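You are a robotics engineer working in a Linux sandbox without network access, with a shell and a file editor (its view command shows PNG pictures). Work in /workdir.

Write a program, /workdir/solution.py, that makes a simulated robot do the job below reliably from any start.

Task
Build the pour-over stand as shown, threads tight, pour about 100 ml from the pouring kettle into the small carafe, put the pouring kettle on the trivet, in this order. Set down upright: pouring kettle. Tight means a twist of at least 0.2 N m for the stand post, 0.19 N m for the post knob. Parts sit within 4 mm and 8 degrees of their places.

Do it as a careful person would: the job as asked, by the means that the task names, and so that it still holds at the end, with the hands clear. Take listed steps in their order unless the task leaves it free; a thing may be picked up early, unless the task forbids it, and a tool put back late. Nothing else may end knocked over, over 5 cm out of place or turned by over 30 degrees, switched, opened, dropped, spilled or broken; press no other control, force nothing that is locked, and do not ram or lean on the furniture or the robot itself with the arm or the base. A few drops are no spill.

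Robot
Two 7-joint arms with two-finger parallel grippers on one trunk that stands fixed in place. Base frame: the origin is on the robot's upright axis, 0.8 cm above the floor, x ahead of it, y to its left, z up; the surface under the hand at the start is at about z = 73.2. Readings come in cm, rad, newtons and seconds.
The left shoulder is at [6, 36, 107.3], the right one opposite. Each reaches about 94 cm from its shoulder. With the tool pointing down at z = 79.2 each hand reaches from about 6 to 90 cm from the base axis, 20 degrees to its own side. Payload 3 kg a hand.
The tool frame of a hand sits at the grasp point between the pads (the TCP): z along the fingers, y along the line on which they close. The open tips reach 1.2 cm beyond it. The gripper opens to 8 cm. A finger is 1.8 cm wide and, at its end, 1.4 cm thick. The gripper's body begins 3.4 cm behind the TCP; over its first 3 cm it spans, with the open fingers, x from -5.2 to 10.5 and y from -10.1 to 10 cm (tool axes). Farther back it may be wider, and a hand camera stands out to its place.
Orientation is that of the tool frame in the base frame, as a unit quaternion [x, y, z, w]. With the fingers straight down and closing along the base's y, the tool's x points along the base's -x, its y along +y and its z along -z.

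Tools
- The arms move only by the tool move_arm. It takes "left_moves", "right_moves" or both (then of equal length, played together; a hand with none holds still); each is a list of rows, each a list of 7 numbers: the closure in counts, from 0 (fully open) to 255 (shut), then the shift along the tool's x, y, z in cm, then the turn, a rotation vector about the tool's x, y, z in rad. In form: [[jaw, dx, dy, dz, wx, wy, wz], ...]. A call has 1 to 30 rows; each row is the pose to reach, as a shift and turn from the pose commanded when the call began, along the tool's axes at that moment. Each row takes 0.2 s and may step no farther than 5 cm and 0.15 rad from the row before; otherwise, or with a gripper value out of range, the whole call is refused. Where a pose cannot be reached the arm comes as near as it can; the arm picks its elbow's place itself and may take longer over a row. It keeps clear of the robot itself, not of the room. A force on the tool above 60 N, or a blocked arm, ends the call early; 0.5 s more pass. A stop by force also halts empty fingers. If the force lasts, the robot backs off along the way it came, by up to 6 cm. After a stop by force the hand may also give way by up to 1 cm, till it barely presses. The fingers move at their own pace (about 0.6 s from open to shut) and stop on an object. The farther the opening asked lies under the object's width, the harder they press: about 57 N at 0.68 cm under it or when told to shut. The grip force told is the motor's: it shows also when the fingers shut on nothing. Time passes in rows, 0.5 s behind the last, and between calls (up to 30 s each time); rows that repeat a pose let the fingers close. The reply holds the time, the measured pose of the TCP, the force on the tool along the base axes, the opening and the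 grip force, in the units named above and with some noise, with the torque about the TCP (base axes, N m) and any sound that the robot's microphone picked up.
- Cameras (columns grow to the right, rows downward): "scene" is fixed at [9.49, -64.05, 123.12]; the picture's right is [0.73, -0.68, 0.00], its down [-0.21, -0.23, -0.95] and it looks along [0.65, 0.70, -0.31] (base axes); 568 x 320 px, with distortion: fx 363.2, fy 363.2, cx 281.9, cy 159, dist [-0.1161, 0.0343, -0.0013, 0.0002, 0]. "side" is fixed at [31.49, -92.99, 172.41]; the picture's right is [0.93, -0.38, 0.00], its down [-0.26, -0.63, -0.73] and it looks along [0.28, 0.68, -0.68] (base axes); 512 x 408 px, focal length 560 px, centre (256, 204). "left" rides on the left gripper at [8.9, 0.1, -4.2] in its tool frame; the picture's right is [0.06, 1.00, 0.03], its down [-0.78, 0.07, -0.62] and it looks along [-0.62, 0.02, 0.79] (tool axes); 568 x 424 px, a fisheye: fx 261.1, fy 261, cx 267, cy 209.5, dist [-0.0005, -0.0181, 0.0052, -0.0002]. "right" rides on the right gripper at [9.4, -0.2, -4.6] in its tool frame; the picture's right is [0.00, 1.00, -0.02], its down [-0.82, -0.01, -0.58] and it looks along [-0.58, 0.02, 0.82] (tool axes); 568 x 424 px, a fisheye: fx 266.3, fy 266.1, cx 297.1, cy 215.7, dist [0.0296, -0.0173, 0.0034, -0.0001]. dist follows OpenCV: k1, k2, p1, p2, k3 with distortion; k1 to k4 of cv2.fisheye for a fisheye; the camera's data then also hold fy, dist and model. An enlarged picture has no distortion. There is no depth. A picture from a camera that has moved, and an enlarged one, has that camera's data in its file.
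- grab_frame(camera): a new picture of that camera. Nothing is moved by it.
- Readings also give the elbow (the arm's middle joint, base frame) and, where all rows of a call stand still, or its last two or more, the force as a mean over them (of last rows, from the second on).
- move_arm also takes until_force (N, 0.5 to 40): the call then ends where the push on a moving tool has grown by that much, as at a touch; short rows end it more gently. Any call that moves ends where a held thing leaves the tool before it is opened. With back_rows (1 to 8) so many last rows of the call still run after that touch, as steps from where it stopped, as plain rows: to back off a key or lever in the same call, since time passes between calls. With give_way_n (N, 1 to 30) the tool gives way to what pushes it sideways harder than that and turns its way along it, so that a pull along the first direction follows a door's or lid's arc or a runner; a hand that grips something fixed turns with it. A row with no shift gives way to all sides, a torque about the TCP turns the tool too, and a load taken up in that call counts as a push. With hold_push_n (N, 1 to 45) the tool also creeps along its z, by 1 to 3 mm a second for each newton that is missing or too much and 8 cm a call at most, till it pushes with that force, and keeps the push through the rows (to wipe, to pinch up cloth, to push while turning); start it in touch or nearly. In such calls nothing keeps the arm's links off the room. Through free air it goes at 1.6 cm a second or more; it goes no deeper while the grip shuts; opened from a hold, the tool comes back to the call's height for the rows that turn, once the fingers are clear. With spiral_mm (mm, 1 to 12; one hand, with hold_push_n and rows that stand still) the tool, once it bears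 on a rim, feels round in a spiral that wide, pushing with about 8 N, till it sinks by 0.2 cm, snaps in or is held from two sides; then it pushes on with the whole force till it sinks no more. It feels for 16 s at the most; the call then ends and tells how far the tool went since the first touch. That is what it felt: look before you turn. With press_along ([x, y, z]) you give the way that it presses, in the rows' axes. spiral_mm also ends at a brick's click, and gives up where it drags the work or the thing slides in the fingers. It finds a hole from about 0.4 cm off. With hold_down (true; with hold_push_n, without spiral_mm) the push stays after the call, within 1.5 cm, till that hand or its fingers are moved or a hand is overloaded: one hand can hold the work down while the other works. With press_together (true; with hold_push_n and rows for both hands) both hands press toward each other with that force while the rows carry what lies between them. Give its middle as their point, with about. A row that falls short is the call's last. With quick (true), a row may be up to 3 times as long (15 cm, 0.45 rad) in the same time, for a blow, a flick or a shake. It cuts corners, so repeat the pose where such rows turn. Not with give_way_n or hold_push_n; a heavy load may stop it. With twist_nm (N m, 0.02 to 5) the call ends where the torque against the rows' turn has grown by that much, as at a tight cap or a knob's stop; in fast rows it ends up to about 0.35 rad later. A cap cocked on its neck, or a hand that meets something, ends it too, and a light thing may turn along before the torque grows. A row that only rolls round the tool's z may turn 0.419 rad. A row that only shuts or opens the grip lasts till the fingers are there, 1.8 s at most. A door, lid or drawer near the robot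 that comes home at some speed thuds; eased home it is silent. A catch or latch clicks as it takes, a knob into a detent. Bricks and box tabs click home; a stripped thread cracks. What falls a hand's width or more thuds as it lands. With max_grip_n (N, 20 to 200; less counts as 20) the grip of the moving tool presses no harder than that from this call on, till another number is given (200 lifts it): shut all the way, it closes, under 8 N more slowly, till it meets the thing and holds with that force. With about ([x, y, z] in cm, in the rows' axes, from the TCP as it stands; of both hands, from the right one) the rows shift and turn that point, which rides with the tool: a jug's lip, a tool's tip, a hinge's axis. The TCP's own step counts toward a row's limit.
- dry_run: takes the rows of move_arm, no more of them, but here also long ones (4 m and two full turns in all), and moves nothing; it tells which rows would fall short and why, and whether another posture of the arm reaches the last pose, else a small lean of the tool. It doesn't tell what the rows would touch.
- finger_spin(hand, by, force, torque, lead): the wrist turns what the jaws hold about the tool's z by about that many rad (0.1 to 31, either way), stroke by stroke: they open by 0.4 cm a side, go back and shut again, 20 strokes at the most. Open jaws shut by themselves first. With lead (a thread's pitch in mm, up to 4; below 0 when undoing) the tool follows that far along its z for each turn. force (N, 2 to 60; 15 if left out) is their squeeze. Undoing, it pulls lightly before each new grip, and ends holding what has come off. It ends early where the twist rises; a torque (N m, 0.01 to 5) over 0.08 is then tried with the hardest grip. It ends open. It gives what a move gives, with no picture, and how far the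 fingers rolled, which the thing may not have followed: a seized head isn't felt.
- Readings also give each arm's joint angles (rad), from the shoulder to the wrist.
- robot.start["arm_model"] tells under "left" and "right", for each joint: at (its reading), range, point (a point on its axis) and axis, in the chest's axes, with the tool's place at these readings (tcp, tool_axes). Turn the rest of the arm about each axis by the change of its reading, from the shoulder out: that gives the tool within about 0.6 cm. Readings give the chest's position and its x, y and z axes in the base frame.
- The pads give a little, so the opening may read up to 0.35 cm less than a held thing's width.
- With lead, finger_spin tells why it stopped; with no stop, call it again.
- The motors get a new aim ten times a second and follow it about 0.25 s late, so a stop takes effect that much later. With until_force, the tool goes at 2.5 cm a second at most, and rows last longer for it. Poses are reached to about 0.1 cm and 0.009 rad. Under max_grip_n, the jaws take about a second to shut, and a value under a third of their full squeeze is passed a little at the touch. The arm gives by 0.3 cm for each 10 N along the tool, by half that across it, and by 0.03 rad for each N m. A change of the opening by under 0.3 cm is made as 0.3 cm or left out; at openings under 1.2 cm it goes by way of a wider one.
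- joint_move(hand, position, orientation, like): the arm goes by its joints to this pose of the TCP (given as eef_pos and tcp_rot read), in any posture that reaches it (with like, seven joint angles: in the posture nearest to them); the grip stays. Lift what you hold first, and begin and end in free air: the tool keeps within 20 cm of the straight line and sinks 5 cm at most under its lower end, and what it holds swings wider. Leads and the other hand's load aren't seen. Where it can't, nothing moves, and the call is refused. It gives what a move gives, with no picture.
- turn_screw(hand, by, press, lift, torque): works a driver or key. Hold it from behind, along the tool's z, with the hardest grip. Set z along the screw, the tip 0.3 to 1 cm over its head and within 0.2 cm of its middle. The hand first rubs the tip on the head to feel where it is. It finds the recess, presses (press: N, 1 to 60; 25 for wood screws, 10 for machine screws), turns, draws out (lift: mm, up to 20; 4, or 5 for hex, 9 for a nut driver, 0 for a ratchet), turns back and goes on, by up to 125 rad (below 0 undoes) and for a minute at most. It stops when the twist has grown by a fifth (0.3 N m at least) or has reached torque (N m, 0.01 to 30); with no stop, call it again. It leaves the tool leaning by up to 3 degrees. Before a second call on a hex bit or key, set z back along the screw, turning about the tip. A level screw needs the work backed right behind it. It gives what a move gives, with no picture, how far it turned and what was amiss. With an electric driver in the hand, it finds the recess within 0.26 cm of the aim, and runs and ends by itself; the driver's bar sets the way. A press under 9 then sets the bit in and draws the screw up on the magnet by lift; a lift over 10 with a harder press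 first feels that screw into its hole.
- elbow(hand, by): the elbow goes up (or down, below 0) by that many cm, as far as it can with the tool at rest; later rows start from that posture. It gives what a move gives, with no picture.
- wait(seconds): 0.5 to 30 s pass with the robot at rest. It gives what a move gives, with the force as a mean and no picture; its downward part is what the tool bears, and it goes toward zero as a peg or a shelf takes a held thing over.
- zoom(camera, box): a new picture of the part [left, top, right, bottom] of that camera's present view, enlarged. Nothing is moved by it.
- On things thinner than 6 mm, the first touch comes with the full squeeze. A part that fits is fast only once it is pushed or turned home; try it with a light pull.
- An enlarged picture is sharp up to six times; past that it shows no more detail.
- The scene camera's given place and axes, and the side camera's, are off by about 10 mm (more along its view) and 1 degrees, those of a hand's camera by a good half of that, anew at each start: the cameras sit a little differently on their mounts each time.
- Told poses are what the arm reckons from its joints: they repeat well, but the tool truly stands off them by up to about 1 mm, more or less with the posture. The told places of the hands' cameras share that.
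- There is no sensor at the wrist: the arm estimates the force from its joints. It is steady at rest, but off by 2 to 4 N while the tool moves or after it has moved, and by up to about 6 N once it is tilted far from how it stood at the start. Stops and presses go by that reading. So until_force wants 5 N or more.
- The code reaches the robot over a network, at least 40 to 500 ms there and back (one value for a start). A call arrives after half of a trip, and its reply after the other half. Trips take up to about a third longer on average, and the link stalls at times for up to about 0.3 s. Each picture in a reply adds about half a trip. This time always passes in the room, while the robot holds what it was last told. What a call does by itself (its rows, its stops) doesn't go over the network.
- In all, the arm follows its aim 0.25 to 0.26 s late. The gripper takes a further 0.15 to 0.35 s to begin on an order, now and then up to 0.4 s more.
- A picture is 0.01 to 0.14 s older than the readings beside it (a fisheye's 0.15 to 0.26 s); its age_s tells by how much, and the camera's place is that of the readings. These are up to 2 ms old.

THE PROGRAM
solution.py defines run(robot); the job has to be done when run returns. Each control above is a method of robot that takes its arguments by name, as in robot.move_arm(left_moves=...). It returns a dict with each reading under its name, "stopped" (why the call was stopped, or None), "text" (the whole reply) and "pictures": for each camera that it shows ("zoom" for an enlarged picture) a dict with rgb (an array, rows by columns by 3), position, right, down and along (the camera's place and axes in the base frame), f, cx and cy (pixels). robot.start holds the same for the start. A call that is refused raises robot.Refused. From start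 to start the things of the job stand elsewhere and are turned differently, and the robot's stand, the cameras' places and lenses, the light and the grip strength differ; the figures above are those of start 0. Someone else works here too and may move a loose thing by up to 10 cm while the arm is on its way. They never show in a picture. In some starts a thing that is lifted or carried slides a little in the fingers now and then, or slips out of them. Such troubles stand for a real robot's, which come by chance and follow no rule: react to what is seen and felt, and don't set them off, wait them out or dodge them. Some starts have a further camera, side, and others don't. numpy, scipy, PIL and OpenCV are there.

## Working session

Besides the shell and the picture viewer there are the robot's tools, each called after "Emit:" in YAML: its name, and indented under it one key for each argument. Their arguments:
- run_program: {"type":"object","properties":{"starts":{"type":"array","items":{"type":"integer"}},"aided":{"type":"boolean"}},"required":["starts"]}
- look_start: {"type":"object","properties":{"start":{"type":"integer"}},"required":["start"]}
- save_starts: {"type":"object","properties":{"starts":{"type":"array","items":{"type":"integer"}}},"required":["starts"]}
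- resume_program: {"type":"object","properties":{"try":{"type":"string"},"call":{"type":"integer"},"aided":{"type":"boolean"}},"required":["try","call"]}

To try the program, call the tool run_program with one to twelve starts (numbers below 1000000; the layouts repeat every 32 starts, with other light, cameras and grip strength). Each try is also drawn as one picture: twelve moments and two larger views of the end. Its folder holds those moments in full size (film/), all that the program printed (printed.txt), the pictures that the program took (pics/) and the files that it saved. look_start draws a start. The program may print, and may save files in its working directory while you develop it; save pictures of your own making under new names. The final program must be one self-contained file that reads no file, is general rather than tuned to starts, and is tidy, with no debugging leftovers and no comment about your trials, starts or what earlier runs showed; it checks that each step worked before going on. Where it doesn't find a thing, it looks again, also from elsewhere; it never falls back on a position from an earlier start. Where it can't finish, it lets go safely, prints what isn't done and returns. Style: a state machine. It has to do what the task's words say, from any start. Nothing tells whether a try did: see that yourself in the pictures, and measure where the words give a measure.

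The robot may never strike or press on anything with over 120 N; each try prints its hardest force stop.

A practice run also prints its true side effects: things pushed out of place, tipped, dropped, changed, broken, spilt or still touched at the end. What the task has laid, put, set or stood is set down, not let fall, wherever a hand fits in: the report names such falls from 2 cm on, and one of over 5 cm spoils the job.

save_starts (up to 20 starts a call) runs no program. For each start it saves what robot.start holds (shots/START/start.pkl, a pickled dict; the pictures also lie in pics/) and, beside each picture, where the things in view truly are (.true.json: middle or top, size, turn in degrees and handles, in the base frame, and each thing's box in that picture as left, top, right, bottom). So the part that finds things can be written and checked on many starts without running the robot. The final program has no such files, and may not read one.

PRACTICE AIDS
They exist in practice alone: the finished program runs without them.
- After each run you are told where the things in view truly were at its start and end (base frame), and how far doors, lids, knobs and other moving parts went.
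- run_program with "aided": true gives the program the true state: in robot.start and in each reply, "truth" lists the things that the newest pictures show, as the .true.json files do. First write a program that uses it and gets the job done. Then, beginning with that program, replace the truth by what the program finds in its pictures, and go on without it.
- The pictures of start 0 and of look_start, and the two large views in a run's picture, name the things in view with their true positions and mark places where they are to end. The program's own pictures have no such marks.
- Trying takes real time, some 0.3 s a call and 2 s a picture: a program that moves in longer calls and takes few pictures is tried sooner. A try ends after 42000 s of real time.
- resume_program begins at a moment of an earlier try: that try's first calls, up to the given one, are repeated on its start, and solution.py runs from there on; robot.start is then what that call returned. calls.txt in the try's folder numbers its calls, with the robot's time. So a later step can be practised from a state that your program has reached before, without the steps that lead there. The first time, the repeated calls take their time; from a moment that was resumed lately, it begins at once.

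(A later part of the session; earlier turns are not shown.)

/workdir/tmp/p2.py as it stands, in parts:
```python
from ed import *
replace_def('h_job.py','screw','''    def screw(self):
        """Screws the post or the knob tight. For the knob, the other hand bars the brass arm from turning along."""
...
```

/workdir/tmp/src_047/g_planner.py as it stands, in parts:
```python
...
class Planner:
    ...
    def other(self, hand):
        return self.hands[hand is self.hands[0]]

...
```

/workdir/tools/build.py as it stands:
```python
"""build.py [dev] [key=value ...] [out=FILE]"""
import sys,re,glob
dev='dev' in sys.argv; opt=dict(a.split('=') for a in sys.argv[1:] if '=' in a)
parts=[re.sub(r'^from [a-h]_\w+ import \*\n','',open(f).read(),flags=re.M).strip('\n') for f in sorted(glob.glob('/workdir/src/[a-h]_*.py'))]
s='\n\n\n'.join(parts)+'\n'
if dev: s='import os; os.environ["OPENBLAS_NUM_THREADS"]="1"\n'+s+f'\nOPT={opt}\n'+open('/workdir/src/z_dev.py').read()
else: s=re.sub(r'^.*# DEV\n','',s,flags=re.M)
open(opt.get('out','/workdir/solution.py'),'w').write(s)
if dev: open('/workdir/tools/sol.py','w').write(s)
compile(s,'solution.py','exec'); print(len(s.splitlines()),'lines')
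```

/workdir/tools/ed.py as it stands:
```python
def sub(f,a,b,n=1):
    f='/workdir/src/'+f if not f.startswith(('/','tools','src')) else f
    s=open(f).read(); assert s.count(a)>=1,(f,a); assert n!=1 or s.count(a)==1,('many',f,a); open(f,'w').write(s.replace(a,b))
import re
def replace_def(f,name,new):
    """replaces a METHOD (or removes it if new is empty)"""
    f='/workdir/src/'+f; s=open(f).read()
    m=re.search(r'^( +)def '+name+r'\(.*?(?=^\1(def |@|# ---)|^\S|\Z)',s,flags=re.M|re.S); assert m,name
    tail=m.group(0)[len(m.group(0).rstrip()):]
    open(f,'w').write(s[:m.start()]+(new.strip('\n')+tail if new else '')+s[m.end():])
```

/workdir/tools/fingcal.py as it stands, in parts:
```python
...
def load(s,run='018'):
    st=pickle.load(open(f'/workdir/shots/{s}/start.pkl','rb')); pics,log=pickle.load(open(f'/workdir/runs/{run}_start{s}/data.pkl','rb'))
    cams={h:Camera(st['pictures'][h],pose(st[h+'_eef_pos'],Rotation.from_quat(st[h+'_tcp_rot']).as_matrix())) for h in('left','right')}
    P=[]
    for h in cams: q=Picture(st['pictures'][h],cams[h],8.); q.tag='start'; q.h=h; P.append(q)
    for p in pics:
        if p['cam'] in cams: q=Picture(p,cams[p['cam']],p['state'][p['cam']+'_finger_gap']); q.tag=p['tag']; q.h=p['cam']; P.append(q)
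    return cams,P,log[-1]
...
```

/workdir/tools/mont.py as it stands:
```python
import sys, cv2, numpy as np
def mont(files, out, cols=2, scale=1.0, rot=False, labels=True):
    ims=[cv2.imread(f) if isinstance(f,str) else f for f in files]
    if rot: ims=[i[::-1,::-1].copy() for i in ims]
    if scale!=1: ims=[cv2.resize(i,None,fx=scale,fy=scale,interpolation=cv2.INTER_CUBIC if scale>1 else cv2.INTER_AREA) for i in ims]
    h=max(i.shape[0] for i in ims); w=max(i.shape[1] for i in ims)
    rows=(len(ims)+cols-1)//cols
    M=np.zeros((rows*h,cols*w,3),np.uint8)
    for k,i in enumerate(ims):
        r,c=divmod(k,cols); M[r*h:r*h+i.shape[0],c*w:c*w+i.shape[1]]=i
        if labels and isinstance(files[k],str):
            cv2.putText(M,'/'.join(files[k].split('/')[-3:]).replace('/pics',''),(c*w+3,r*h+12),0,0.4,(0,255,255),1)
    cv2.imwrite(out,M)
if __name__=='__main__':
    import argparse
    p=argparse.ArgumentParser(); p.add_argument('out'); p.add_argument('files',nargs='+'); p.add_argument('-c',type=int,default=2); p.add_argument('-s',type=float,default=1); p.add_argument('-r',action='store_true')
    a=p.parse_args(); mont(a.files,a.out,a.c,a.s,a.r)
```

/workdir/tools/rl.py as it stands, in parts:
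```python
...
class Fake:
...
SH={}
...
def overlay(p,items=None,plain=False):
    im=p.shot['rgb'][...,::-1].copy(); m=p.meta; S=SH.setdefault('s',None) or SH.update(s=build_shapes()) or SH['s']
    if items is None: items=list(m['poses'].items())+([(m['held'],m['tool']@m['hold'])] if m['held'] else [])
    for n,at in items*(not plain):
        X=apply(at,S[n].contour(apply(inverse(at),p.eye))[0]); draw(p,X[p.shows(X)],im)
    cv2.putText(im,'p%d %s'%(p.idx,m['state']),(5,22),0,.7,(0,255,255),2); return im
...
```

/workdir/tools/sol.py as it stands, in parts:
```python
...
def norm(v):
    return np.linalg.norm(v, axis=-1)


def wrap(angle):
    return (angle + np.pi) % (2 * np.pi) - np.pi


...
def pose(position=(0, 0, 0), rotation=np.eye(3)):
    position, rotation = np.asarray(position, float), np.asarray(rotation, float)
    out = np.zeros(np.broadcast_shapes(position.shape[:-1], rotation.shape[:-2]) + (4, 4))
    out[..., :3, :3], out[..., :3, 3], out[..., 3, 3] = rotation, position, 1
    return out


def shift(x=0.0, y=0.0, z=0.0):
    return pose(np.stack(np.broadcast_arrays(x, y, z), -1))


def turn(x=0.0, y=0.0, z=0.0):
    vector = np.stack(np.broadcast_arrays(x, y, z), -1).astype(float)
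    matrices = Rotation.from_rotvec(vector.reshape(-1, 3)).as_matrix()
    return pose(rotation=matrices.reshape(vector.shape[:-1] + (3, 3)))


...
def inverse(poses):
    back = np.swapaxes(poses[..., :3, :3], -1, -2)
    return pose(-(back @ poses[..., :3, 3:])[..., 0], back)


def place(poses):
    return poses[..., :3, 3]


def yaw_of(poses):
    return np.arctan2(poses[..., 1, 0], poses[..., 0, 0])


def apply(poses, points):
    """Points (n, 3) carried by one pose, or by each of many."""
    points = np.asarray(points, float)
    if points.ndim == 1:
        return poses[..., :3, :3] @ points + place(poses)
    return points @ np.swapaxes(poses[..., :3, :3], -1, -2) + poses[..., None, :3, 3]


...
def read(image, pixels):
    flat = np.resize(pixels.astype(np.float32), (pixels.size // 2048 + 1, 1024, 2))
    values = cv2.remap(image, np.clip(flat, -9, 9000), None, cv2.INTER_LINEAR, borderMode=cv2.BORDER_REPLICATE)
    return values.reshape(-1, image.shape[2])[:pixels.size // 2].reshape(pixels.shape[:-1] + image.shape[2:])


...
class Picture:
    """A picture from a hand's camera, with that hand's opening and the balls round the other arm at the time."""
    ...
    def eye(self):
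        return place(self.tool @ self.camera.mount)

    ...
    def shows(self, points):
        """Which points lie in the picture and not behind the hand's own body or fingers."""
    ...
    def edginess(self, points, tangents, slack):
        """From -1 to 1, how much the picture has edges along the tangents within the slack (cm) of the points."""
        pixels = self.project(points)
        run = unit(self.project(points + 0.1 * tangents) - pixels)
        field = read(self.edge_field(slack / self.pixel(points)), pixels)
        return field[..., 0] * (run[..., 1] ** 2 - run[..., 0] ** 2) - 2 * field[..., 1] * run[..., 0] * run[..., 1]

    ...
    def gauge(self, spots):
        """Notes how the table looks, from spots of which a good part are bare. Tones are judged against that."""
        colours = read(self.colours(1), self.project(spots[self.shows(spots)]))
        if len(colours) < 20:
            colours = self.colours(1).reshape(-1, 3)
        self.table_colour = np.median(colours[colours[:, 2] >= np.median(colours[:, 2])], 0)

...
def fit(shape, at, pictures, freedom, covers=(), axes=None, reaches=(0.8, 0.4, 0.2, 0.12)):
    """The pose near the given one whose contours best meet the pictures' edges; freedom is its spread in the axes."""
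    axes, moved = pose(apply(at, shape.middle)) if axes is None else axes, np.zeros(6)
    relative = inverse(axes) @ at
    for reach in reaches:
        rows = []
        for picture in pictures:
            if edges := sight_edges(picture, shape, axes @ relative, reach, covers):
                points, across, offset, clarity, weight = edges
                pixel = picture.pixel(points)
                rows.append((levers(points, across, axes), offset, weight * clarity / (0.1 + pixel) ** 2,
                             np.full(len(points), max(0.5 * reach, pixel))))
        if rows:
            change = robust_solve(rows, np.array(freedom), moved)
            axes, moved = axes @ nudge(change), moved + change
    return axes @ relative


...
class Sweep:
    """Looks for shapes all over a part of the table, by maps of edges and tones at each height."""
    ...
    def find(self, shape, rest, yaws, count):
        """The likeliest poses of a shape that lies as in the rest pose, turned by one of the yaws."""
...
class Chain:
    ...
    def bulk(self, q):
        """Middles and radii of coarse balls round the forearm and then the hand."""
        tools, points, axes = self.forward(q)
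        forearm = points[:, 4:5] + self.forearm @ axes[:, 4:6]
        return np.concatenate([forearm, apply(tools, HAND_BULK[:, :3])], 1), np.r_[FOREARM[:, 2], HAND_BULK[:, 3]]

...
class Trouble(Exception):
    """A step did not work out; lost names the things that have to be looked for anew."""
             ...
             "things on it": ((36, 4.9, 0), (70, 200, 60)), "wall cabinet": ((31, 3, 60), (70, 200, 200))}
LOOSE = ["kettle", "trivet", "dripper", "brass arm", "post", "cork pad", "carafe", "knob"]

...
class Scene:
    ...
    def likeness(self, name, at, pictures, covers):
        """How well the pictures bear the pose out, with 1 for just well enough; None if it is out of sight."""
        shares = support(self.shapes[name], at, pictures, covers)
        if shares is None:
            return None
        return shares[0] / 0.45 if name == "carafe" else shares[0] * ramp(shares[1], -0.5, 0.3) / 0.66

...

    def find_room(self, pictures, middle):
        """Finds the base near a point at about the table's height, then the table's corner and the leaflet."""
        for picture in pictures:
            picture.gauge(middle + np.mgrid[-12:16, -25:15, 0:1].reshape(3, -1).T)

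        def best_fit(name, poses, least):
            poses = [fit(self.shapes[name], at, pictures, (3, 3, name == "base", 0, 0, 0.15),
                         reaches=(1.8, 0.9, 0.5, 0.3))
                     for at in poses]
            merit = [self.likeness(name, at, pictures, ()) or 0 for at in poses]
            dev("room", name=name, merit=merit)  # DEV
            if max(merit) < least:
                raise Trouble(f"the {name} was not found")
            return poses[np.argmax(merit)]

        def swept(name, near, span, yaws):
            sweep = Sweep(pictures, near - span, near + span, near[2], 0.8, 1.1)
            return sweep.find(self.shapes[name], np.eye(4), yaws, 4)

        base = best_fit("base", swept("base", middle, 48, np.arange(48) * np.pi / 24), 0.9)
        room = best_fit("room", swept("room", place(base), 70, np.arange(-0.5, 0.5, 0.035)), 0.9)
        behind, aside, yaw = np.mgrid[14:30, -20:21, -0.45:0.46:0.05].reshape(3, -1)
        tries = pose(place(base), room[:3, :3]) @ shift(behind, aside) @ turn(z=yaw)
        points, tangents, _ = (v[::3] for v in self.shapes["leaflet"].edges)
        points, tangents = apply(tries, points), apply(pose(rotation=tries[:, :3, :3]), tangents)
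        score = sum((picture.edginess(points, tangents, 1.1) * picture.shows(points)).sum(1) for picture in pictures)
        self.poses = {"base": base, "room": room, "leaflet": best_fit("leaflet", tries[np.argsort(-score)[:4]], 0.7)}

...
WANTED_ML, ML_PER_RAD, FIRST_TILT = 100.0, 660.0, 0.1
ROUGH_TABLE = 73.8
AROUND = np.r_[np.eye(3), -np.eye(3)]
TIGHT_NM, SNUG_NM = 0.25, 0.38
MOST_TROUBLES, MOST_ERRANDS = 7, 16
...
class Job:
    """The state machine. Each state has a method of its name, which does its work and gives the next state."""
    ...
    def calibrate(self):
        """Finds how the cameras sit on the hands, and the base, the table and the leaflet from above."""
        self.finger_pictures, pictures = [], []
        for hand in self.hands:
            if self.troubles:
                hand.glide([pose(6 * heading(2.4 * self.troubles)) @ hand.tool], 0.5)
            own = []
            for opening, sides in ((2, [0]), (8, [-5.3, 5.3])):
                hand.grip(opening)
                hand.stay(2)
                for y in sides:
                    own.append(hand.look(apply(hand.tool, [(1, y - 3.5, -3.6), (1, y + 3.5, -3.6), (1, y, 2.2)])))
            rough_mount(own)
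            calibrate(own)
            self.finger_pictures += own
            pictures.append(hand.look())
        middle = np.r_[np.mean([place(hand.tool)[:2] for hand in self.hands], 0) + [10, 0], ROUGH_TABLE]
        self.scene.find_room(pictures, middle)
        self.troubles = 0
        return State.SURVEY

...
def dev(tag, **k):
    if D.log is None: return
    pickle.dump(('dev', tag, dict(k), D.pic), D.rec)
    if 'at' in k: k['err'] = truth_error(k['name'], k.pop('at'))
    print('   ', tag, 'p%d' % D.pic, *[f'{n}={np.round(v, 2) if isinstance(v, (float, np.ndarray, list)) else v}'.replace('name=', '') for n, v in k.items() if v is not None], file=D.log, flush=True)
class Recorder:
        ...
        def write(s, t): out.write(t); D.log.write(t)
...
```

```bash
cd /workdir; cd tools; cat > shot.py <<'E'
from rl import *
import pickle, json
from surv import truth
def start(s):
    st=pickle.load(open(f'/workdir/shots/{s}/start.pkl','rb')); job=Job(Fake(st)) if 's' not in SH else None
    if job: SH['s']=job.scene.shapes
    import sol; sol.build_shapes=lambda: SH['s']
    job=Job(Fake(st))
    P=[Picture(st['pictures'][h.side],h.camera,h.gap,h.other.chain.bulk(h.other.q[None])) for h in job.hands]
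    for p in P: p.meta,p.idx=dict(state=''),s
    return job,P
def truths(s):
    T={}
    for f in glob.glob(f'/workdir/shots/{s}/pics/000_*.true.json'):
        for t in json.load(open(f))['things']:
            c=t.get('centre') or t.get('top')
            if c: T[t['name']]=np.array(c)
    return T
ALL=sorted(int(d) for d in os.listdir('/workdir/shots'))
E
python - <<'E'
from shot import *
ims=[]
for s in [24,56,88,1016,1048,22,54,86,1014,1046]+list(range(1000,1010)):
    j,P=start(s); ims.append(overlay(P[1],[])); print(s,s%32,truths(s)['cork pad'],[place(h.tool).round() for h in j.hands])
mont(ims,'/workdir/tmp/a.png',5,.55)
E
```

```text
24 24 [57.6  7.9 75.4] [array([ 65.,  25., 116.]), array([ 53., -20., 124.])]
56 24 [57.6  7.9 75.4] [array([ 55.,  24., 121.]), array([ 59., -21., 123.])]
88 24 [57.6  7.9 75.4] [array([ 50.,  24., 116.]), array([ 64., -28., 123.])]
1016 24 [57.6  7.9 75.4] [array([ 66.,  22., 120.]), array([ 50., -17., 122.])]
1048 24 [57.6  7.9 75.4] [array([ 55.,  19., 117.]), array([ 61., -28., 120.])]
22 22 [ 63.  -16.4  74.7] [array([ 48.,  -4., 124.]), array([ 45., -51., 117.])]
54 22 [ 63.  -16.4  74.7] [array([ 48.,  -5., 123.]), array([ 38., -55., 116.])]
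86 22 [ 63.  -16.4  74.7] [array([ 48.,  -7., 124.]), array([ 31., -42., 116.])]
1014 22 [ 63.  -16.4  74.7] [array([ 48.,  -6., 122.]), array([ 38., -45., 124.])]
1046 22 [ 63.  -16.4  74.7] [array([ 47.,  47., 115.]), array([ 41., -44., 114.])]
1000 8 [63.4 -7.  74. ] [array([ 57.,   3., 123.]), array([ 38., -39., 121.])]
1001 9 [60.9 -3.4 75.6] [array([ 43.,  57., 115.]), array([ 53., -39., 124.])]
1002 10 [54.7 26.9 74.7] [array([ 54.,  37., 118.]), array([ 48.,  -3., 120.])]
1003 11 [61.7 36.  74.9] [array([ 46.,  44., 114.]), array([ 61.,  -3., 116.])]
1004 12 [81.  20.3 74.9] [array([ 58.,  18., 116.]), array([ 49., -19., 118.])]
1005 13 [78.7 22.1 75.4] [array([ 56.,  25., 119.]), array([ 55., -23., 120.])]
1006 14 [60.8 10.4 74.3] [array([ 56.,  22., 117.]), array([ 53., -26., 117.])]
1007 15 [67.7 17.9 74.2] [array([ 55.,  25., 123.]), array([ 61., -19., 116.])]
1008 16 [64.   6.6 74.8] [array([ 47.,  20., 119.]), array([ 59., -24., 119.])]
1009 17 [56.6 36.3 74.1] [array([ 47.,  45., 119.]), array([ 48.,  -1., 119.])]
```

View /workdir/tmp/a.png

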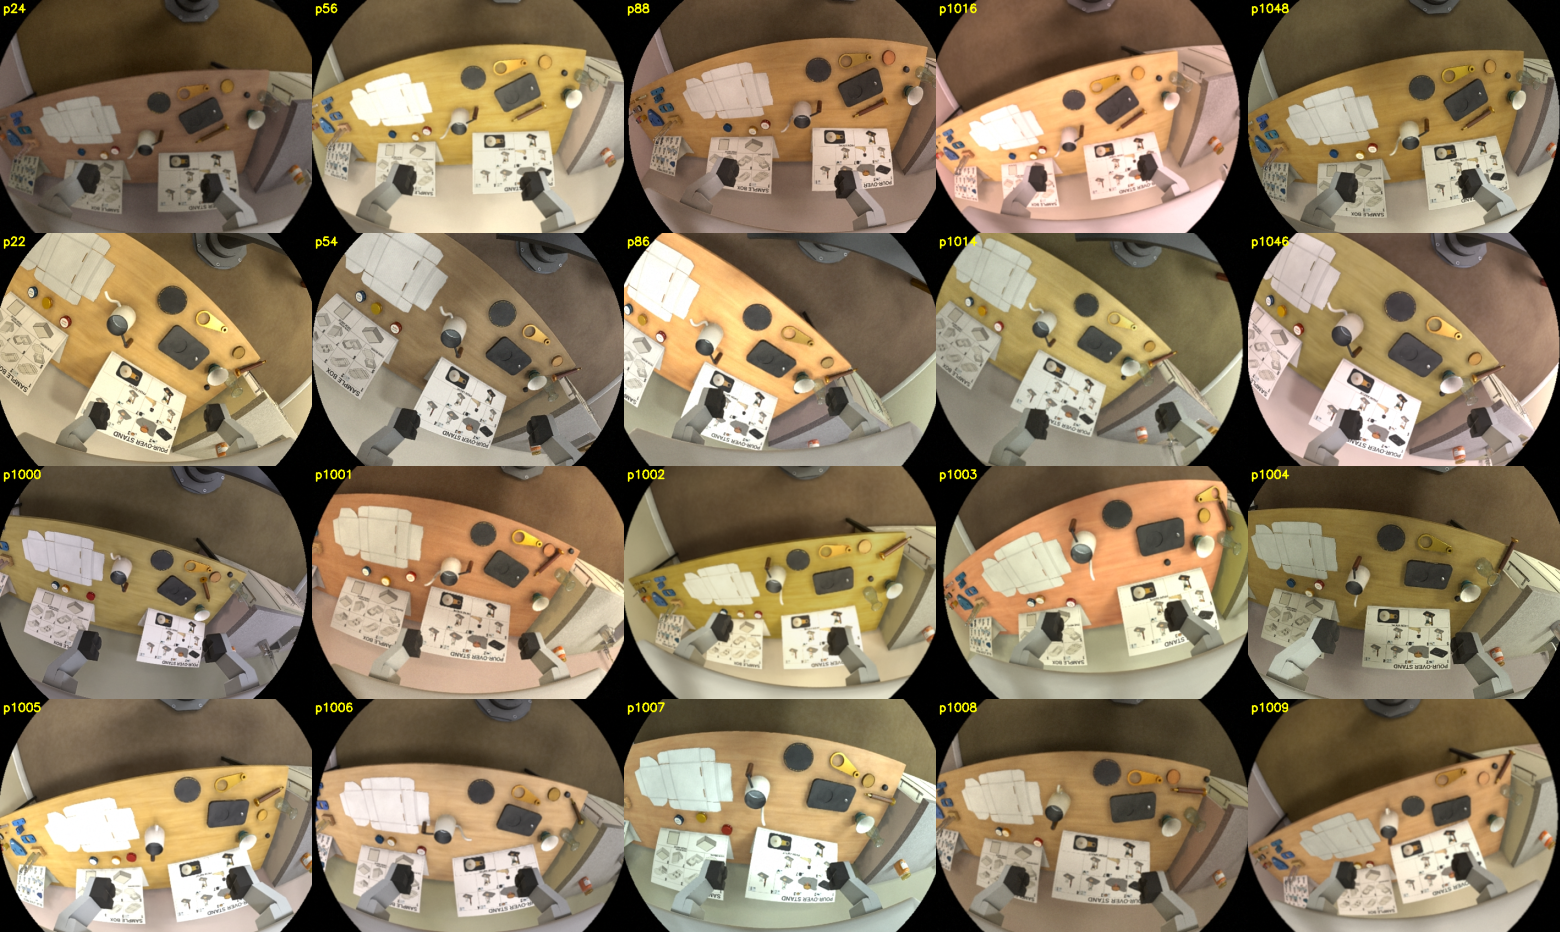

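```bash
cd /workdir/tools; cat > room2.py <<'E'
from shot import *
import time
res={}
for s in ([int(a) for a in sys.argv[1:]] or ALL):
    job,P=start(s); sc=job.scene; S=sc.shapes['room']; z=truths(s)['cork pad'][2]-.7; t0=time.process_time()
    for p in P: p.gauge(np.zeros((0,3))+np.zeros((1,3)).repeat(0,0) if 0 else np.array([[60.,0,ROUGH_TABLE]]))
    mid=np.array([60,0,ROUGH_TABLE])
    C=Sweep(P,mid-[60,110,0],mid+[60,110,0],mid[2],.8,1.1).find(S,np.eye(4),np.arange(-1.2,1.2,.035),8)
    F=[fit(S,at,P,(3,3,1,0,0,.15),reaches=(1.8,.9,.5,.3)) for at in C]
    m1=np.array([sc.likeness('room',at,P,()) or 0 for at in F])
    def edg(at):
        pts,tan,_=S.edges; pts,tan=apply(at,pts),tan@at[:3,:3].T
        return sum((p.edginess(pts,tan,1.1)*p.shows(pts)).sum() for p in P)/max(sum(p.shows(pts).sum() for p in P),len(pts))
    m2=np.array([edg(at) for at in F])
    def own(at):
        w=np.array([p.shows(apply(at,S.edges[0])).sum() for p in P])
        return np.dot(w,[sc.likeness('room',fit(S,at,[p],(.5,.5,.5,.01,.01,.01),reaches=(1.2,.6,.3)),[p],()) or 0 for p in P])/max(w.sum(),len(S.edges[0]))
    m3=np.array([own(at) for at in F])
    res[s]=(F,m1,m2,m3,z,time.process_time()-t0)
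pickle.dump(res,open('/workdir/tmp/room2.pkl','wb'))
E
time python room2.py; cat > room2b.py <<'E'
from shot import *
res=pickle.load(open('/workdir/tmp/room2.pkl','rb'))
ref={L:np.median([np.r_[place(r[0][r[3].argmax()])[:2],yaw_of(r[0][r[3].argmax()])] for s,r in res.items() if s%32==L],0) for L in range(32)}
print({L:(int(v[0]),int(v[1]),int(np.degrees(v[2]))) for L,v in ref.items()})
rows=[]
for s,(F,m1,m2,m3,z,t) in res.items():
    e=np.array([norm(place(at)[:2]-ref[s%32][:2]) for at in F]); bad=e>3
    rows.append([s,*[v for m in (m1,m2,m3) for v in (e[m.argmax()],m.max(),m[bad].max(initial=0))],F[m3.argmax()][2,3]-z,t])
R=np.array(rows); print(R.min(0)); print(R.max(0)); print(R[np.argsort(R[:,8]-R[:,9])[:10]]); print(R[np.argsort(R[:,8])[:5]])
E
python room2b.py
```

```text
{0: (53, 30, 1), 1: (54, 40, 8), 2: (54, 32, -4), 3: (47, 45, 8), 4: (61, 35, -8), 5: (50, 38, 0), 6: (56, 33, -2), 7: (44, 35, 9), 8: (61, 12, -15), 9: (58, 16, -10), 10: (44, 46, 13), 11: (44, 48, 9), 12: (52, 29, -3), 13: (53, 34, 3), 14: (56, 32, -2), 15: (56, 37, -2), 16: (58, 26, -1), 17: (43, 51, 14), 18: (47, 40, 7), 19: (51, 54, 14), 20: (62, 17, -14), 21: (58, 25, -5), 22: (65, -1, -37), 23: (48, 38, 9), 24: (46, 28, 10), 25: (62, 26, -10), 26: (55, 31, -4), 27: (55, 36, -1), 28: (45, 43, 10), 29: (59, 26, -8), 30: (47, 45, 10), 31: (58, 29, -7)}
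[ 0.    0.    0.99  0.67  0.    0.56  0.43  0.    1.22  0.86 -2.4   0.72]
[1059.      3.51    1.44    1.18    2.24    0.81    0.73    1.83    1.49    1.26    1.67    0.85]
[[1025.      0.5     1.18    0.73    1.65    0.76    0.63    0.5     1.26    1.16   -0.18    0.79]
 [1019.      0.73    1.1     0.85    0.81    0.81    0.73    0.73    1.41    1.25   -1.13    0.84]
 [  23.      0.45    1.28    0.77    0.45    0.77    0.55    0.45    1.42    1.24   -1.14    0.79]
 [  12.      1.25    1.19    1.11    1.25    0.73    0.68    0.3     1.42    1.22   -2.4     0.79]
 [  25.      0.67    1.25    0.83    0.67    0.73    0.61    1.09    1.47    1.26    1.      0.8 ]
 [1001.      1.45    1.16    0.84    0.13    0.57    0.46    0.13    1.25    1.04   -1.73    0.74]
 [  88.      3.07    1.15    1.15    0.51    0.76    0.62    0.51    1.44    1.22   -0.41    0.77]
 [1018.      0.41    1.2     0.87    0.41    0.76    0.7     0.34    1.45    1.22   -0.41    0.81]
 [  86.      0.57    1.26    1.02    0.58    0.76    0.66    0.57    1.39    1.15   -0.84    0.8 ]
 [1004.      1.25    1.05    0.84    1.42    0.56    0.55    1.25    1.22    0.98    1.38    0.79]]
[[1004.      1.25    1.05    0.84    1.42    0.56    0.55    1.25    1.22    0.98    1.38    0.79]
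 [1001.      1.45    1.16    0.84    0.13    0.57    0.46    0.13    1.25    1.04   -1.73    0.74]
 [1025.      0.5     1.18    0.73    1.65    0.76    0.63    0.5     1.26    1.16   -0.18    0.79]
 [1046.      1.06    1.16    0.91    0.09    0.58    0.5     0.09    1.27    0.99    0.06    0.78]
 [  16.      0.49    1.2     1.06    1.72    0.7     0.5     0.49    1.3     1.05   -1.15    0.77]]
real	1m17.113s
user	1m16.016s
sys	0m0.871s
```

```bash
cd /workdir && PYTHONPATH=tools python - <<'E'
import re
s=open('src/f_scene.py').read()
a=s.index('    def find_room'); 
new='''    def gauge(self, pictures):
        for picture in pictures:
            picture.gauge(apply(self.poses["room"], np.mgrid[2:38, -70:-2, 0:1].reshape(3, -1).T))

    def roughly(self, name, poses, pictures, least):
        """The best fit from among the poses, to pictures that need not yet agree with each other."""
        shape, merit = self.shapes[name], []
        poses = [fit(shape, at, pictures, (3, 3, 1, 0, 0, 0.15), reaches=(1.8, 0.9, 0.5, 0.3)) for at in poses]
        for at in poses:
            seen = [picture.shows(apply(at, shape.hull)).mean() for picture in pictures]
            likeness = [self.likeness(name, fit(shape, at, [picture], (0.5,) * 3 + (0.01,) * 3, reaches=(1.2, 0.6, 0.3)),
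                                      [picture], ()) or 0 for picture in pictures]
            merit.append(np.dot(seen, likeness) / max(sum(seen), 1))
        dev("room", name=name, merit=merit)  # DEV
        if max(merit) < least:
            raise Trouble(f"the {name} was not found")
        return poses[np.argmax(merit)]

    def find_room(self, pictures):
        """Finds the table's corner anywhere ahead of the robot, the base on the table and the leaflet behind it."""

        def swept(name, area, yaws, least):
            sweep = Sweep(pictures, area.min(0), area.max(0), ROUGH_TABLE, 0.8, 1.1)
            return self.roughly(name, sweep.find(self.shapes[name], np.eye(4), yaws, 8), pictures, least)

        for picture in pictures:
            picture.gauge(AHEAD)
        room = self.poses["room"] = swept("room", AHEAD, np.arange(-1.4, 1.4, 0.035), 1.05)
        self.gauge(pictures)
        table = apply(room, np.mgrid[-10:60:2j, -90:10:2j, 0:1].reshape(3, -1).T)
        base = self.poses["base"] = swept("base", table, np.arange(48) * np.pi / 24, 0.85)
        behind, aside, yaw = np.mgrid[12:34, -24:25, -0.45:0.46:0.05].reshape(3, -1)
        tries = pose(place(base), room[:3, :3]) @ shift(behind, aside) @ turn(z=yaw)
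        points, tangents, _ = (v[::3] for v in self.shapes["leaflet"].edges)
        points, tangents = apply(tries, points), apply(pose(rotation=tries[:, :3, :3]), tangents)
        score = sum((picture.edginess(points, tangents, 1.1) * picture.shows(points)).sum(1) for picture in pictures)
        self.poses["leaflet"] = self.roughly("leaflet", tries[np.argsort(-score)[:4]], pictures, 0.75)

    def refit_room(self, pictures):
        for name in ("room", "leaflet"):
            self.poses[name][2, 3] = self.poses["base"][2, 3]
            self.poses[name] = fit(self.shapes[name], self.poses[name], pictures, (1, 1, 0, 0, 0, 0.03),
                                   reaches=(2, 1, 0.5))
'''
s=s[:a]+new
s=s.replace('''        for picture in pictures:
            picture.gauge(apply(self.poses["room"], np.mgrid[2:38, -70:-2, 0:1].reshape(3, -1).T))
        sweep, missing''','''        self.gauge(pictures)
        sweep, missing''')
s=s.replace('LOOSE = [','''ROUGH_TABLE = 73.8
AHEAD = np.array([(-10, -120, ROUGH_TABLE), (130, 120, ROUGH_TABLE)])
LOOSE = [''')
open('src/f_scene.py','w').write(s)
from ed import sub
sub('h_job.py','ROUGH_TABLE = 73.8\n','')
sub('h_job.py','''        middle = np.r_[np.mean([place(hand.tool)[:2] for hand in self.hands], 0) + [10, 0], ROUGH_TABLE]
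        self.scene.find_room(pictures, middle)
''','''        self.scene.find_room(pictures)
''')
E
python tools/build.py dev bad=0 until=PLAN; cd tools; cat > room3.py <<'E'
from shot import *
import sol
res={}
for s in ([int(a) for a in sys.argv[1:]] or ALL):
    job,P=start(s); sc=job.scene; M={}
    sol.dev=lambda tag,**k: M.__setitem__(k['name'],k['merit'])
    try: sc.find_room(P)
    except Trouble as e: print(s,e,{n:np.round(m,2) for n,m in M.items()})
    res[s]=(sc.poses,M,truths(s)['cork pad'][2]-.7)
pickle.dump(res,open('/workdir/tmp/room3.pkl','wb'))
for n in ('room','base','leaflet'):
    rows=[]
    for s,(poses,M,z) in res.items():
        if n not in poses: continue
        same=[r[0][n] for t,r in res.items() if t%32==s%32 and n in r[0]]
        mid=lambda at: apply(at,SH['s'][n].middle)[:2]
        rows.append([s,max(norm(mid(a)-mid(poses[n])) for a in same),np.degrees(max(abs(wrap(2*(yaw_of(a)-yaw_of(poses[n]))))/2 for a in same)),poses[n][2,3]-z,max(M[n])])
    R=np.array(rows); print(n,R.min(0),R.max(0)); print(R[np.argsort(-R[:,1])[:4]]); print(R[np.argsort(R[:,4])[:4]])
B=np.array([np.r_[place(inverse(p['room'])@p['base'])[:2],(place(inverse(p['room'])@p['leaflet'])-place(inverse(p['room'])@p['base']))[:2],yaw_of(inverse(p['room'])@p['leaflet'])] for p,_,_ in res.values() if len(p)==3]); print(B.min(0),B.max(0))
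E
time python room3.py
```

```text
2233 lines
1000 the base was not found {'room': array([1.45, 1.47, 1.07, 1.26, 1.46, 1.13, 0.87, 0.86]), 'base': array([0.81, 0.79, 0.52, 0.8 , 0.77, 0.72, 0.77, 0.42])}
room [ 0.    0.4   0.06 -2.49  1.21] [1059.      3.1     1.94    1.62    1.49]
[[  23.      3.1     1.94   -1.15    1.42]
 [1047.      3.1     1.28   -0.43    1.47]
 [1015.      3.1     1.94    0.86    1.43]
 [1011.      2.1     1.51   -0.39    1.44]]
[[1004.      0.86    1.07   -1.64    1.21]
 [1001.      1.52    0.53   -1.25    1.26]
 [1046.      1.04    1.03    0.06    1.26]
 [1025.      1.05    0.07   -0.18    1.27]]
base [ 0.    0.51  0.06 -2.09  0.9 ] [1059.      2.5     2.24    1.44    1.35]
[[  28.      2.5     0.33    0.15    1.17]
 [1020.      2.5     0.33    0.12    0.99]
 [1011.      1.89    0.76   -1.25    1.12]
 [1043.      1.89    0.4    -0.2     1.27]]
[[  16.      0.93    0.72   -0.78    0.9 ]
 [1025.      1.1     0.4     1.1     0.99]
 [1020.      2.5     0.33    0.12    0.99]
 [1047.      1.87    0.8    -0.16    1.  ]]
leaflet [ 0.    0.38  0.18 -1.    1.14] [1059.      3.13    3.16    1.67    1.5 ]
[[1019.      3.13    0.46    0.66    1.34]
 [1051.      3.13    0.46   -0.48    1.14]
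 [1005.      2.74    3.07   -0.08    1.35]
 [  13.      2.74    3.16    1.56    1.22]]
[[1051.      3.13    0.46   -0.48    1.14]
 [   8.      0.52    0.47   -0.75    1.17]
 [1002.      1.8     1.92   -0.73    1.18]
 [  16.      1.47    2.49   -0.28    1.19]]
[ 17.95 -37.73   9.59 -13.14  -0.24] [ 22.21 -31.08  25.6   11.     0.4 ]
real	4m28.513s
user	4m19.135s
sys	0m9.163s
```

```bash
cd /workdir && PYTHONPATH=tools python - <<'E'
from ed import sub
sub('f_scene.py','''    def gauge(self, pictures):
        for picture in pictures:
            picture.gauge(apply(self.poses["room"], np.mgrid[2:38, -70:-2, 0:1].reshape(3, -1).T))

''','')
sub('f_scene.py','''        self.gauge(pictures)
        sweep, missing''','''        for picture in pictures:
            picture.gauge(apply(self.poses["room"], TABLE_SPOTS))
        sweep, missing''')
sub('f_scene.py','LOOSE = [','TABLE_SPOTS = np.mgrid[2:38, -70:-2, 0:1].reshape(3, -1).T\nLOOSE = [')
s=open('src/f_scene.py').read()
a=s.index('        shape, merit = self.shapes[name], []'); b=s.index('        tries = pose(place(base)')
s=s[:a]+'''        shape, merit, reaches = self.shapes[name], [], (1.8, 0.9, 0.5, 0.3)
        poses = [fit(shape, at, pictures, (3, 3, 1, 0, 0, 0.15), reaches=reaches) for at in poses]
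        for at in poses:
            seen = [picture.shows(apply(at, shape.hull)).mean() for picture in pictures]
            own = [fit(shape, at, [picture], (1, 1, 1, 0.01, 0.01, 0.01), reaches=reaches) for picture in pictures]
            likeness = [self.likeness(name, its, [picture], ()) or 0 for its, picture in zip(own, pictures)]
            merit.append(np.dot(seen, likeness) / max(sum(seen), 1))
        dev("room", name=name, merit=merit)  # DEV
        if max(merit) < least:
            raise Trouble(f"the {name} was not found")
        return poses[np.argmax(merit)]

    def find_room(self, pictures, least):
        """Finds the table's corner anywhere ahead of the robot, the base on the table and the leaflet behind it."""

        def swept(name, area, yaws):
            for picture in pictures:
                picture.gauge(area)
            sweep = Sweep(pictures, area.min(0) - 15, area.max(0) + 15, ROUGH_TABLE, 0.8, 1.1)
            return sweep.find(self.shapes[name], np.eye(4), yaws, 8)

        room = self.roughly("room", swept("room", AHEAD, np.arange(-1.4, 1.4, 0.035)), pictures, least + 0.2)
        bases = swept("base", apply(room, TABLE_SPOTS), np.arange(48) * np.pi / 24)
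        base = self.roughly("base", bases, pictures, least)
        behind, aside, yaw = np.mgrid[6:32, -20:21, -0.6:0.61:0.05].reshape(3, -1)
'''+s[b:]
s=s.replace('''        self.poses["leaflet"] = self.roughly("leaflet", tries[np.argsort(-score)[:4]], pictures, 0.75)
''','''        leaflet = self.roughly("leaflet", tries[np.argsort(-score)[:4]], pictures, least)
        self.poses = {"base": base, "room": room, "leaflet": leaflet}
''').replace('[(-10, -120, ROUGH_TABLE), (130, 120, ROUGH_TABLE)]','[(5, -105, ROUGH_TABLE), (115, 105, ROUGH_TABLE)]')
open('src/f_scene.py','w').write(s)
sub('h_job.py','find_room(pictures)','find_room(pictures, 0.9 - 0.04 * self.troubles)')
E
python tools/build.py dev bad=0 until=PLAN; cd tools; time python room3.py
```

```text
2231 linesTraceback (most recent call last):
  File "/workdir/tools/room3.py", line 7, in <module>
    try: sc.find_room(P)
         ~~~~~~~~~~~~^^^
TypeError: Scene.find_room() missing 1 required positional argument: 'least'

real	0m0.670s
user	0m0.604s
sys	0m0.052s
```

```bash
cd /workdir/tools; sed -i 's/sc.find_room(P)/sc.find_room(P,.9)/' room3.py; time python room3.py
```

```text
room [ 0.    0.31  0.11 -2.4   1.23] [1059.      3.11    2.02    2.26    1.49]
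[[  23.      3.11    1.9    -1.15    1.43]
 [1047.      3.11    1.28   -0.42    1.47]
 [1015.      3.07    1.9     0.87    1.43]
 [1000.      2.8     1.37    2.26    1.44]]
[[1046.      1.79    0.92   -0.64    1.23]
 [   8.      2.8     0.97   -0.5     1.31]
 [1001.      1.78    0.55   -0.4     1.31]
 [1045.      1.16    1.08   -1.24    1.31]]
base [ 0.    0.26  0.05 -2.01  1.1 ] [1059.      3.12    1.71    2.03    1.35]
[[1016.      3.12    0.6    -0.93    1.24]
 [  56.      3.12    0.52    1.47    1.28]
 [1013.      2.86    0.72    0.05    1.29]
 [1045.      2.86    0.72    0.77    1.2 ]]
[[1019.      0.58    1.35    0.28    1.1 ]
 [1020.      0.68    1.53    0.16    1.1 ]
 [1047.      2.21    1.18    1.37    1.14]
 [  23.      2.21    0.83   -1.23    1.14]]
leaflet [ 0.    0.34  0.23 -0.91  1.26] [1059.      3.18    3.68    1.68    1.5 ]
[[1019.      3.18    0.57    0.7     1.34]
 [1051.      3.18    0.57   -0.46    1.29]
 [1043.      2.87    1.42   -0.14    1.49]
 [  19.      2.87    1.9     0.83    1.45]]
[[   8.      0.5     0.43   -0.75    1.26]
 [1050.      1.74    3.68    0.55    1.28]
 [1051.      3.18    0.57   -0.46    1.29]
 [  27.      1.65    0.28    0.06    1.29]]
[ 17.94 -37.97   9.7  -13.15  -0.24] [ 22.4  -30.8   25.63  10.3    0.37]
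real	5m11.532s
user	4m58.113s
sys	0m13.242s
```

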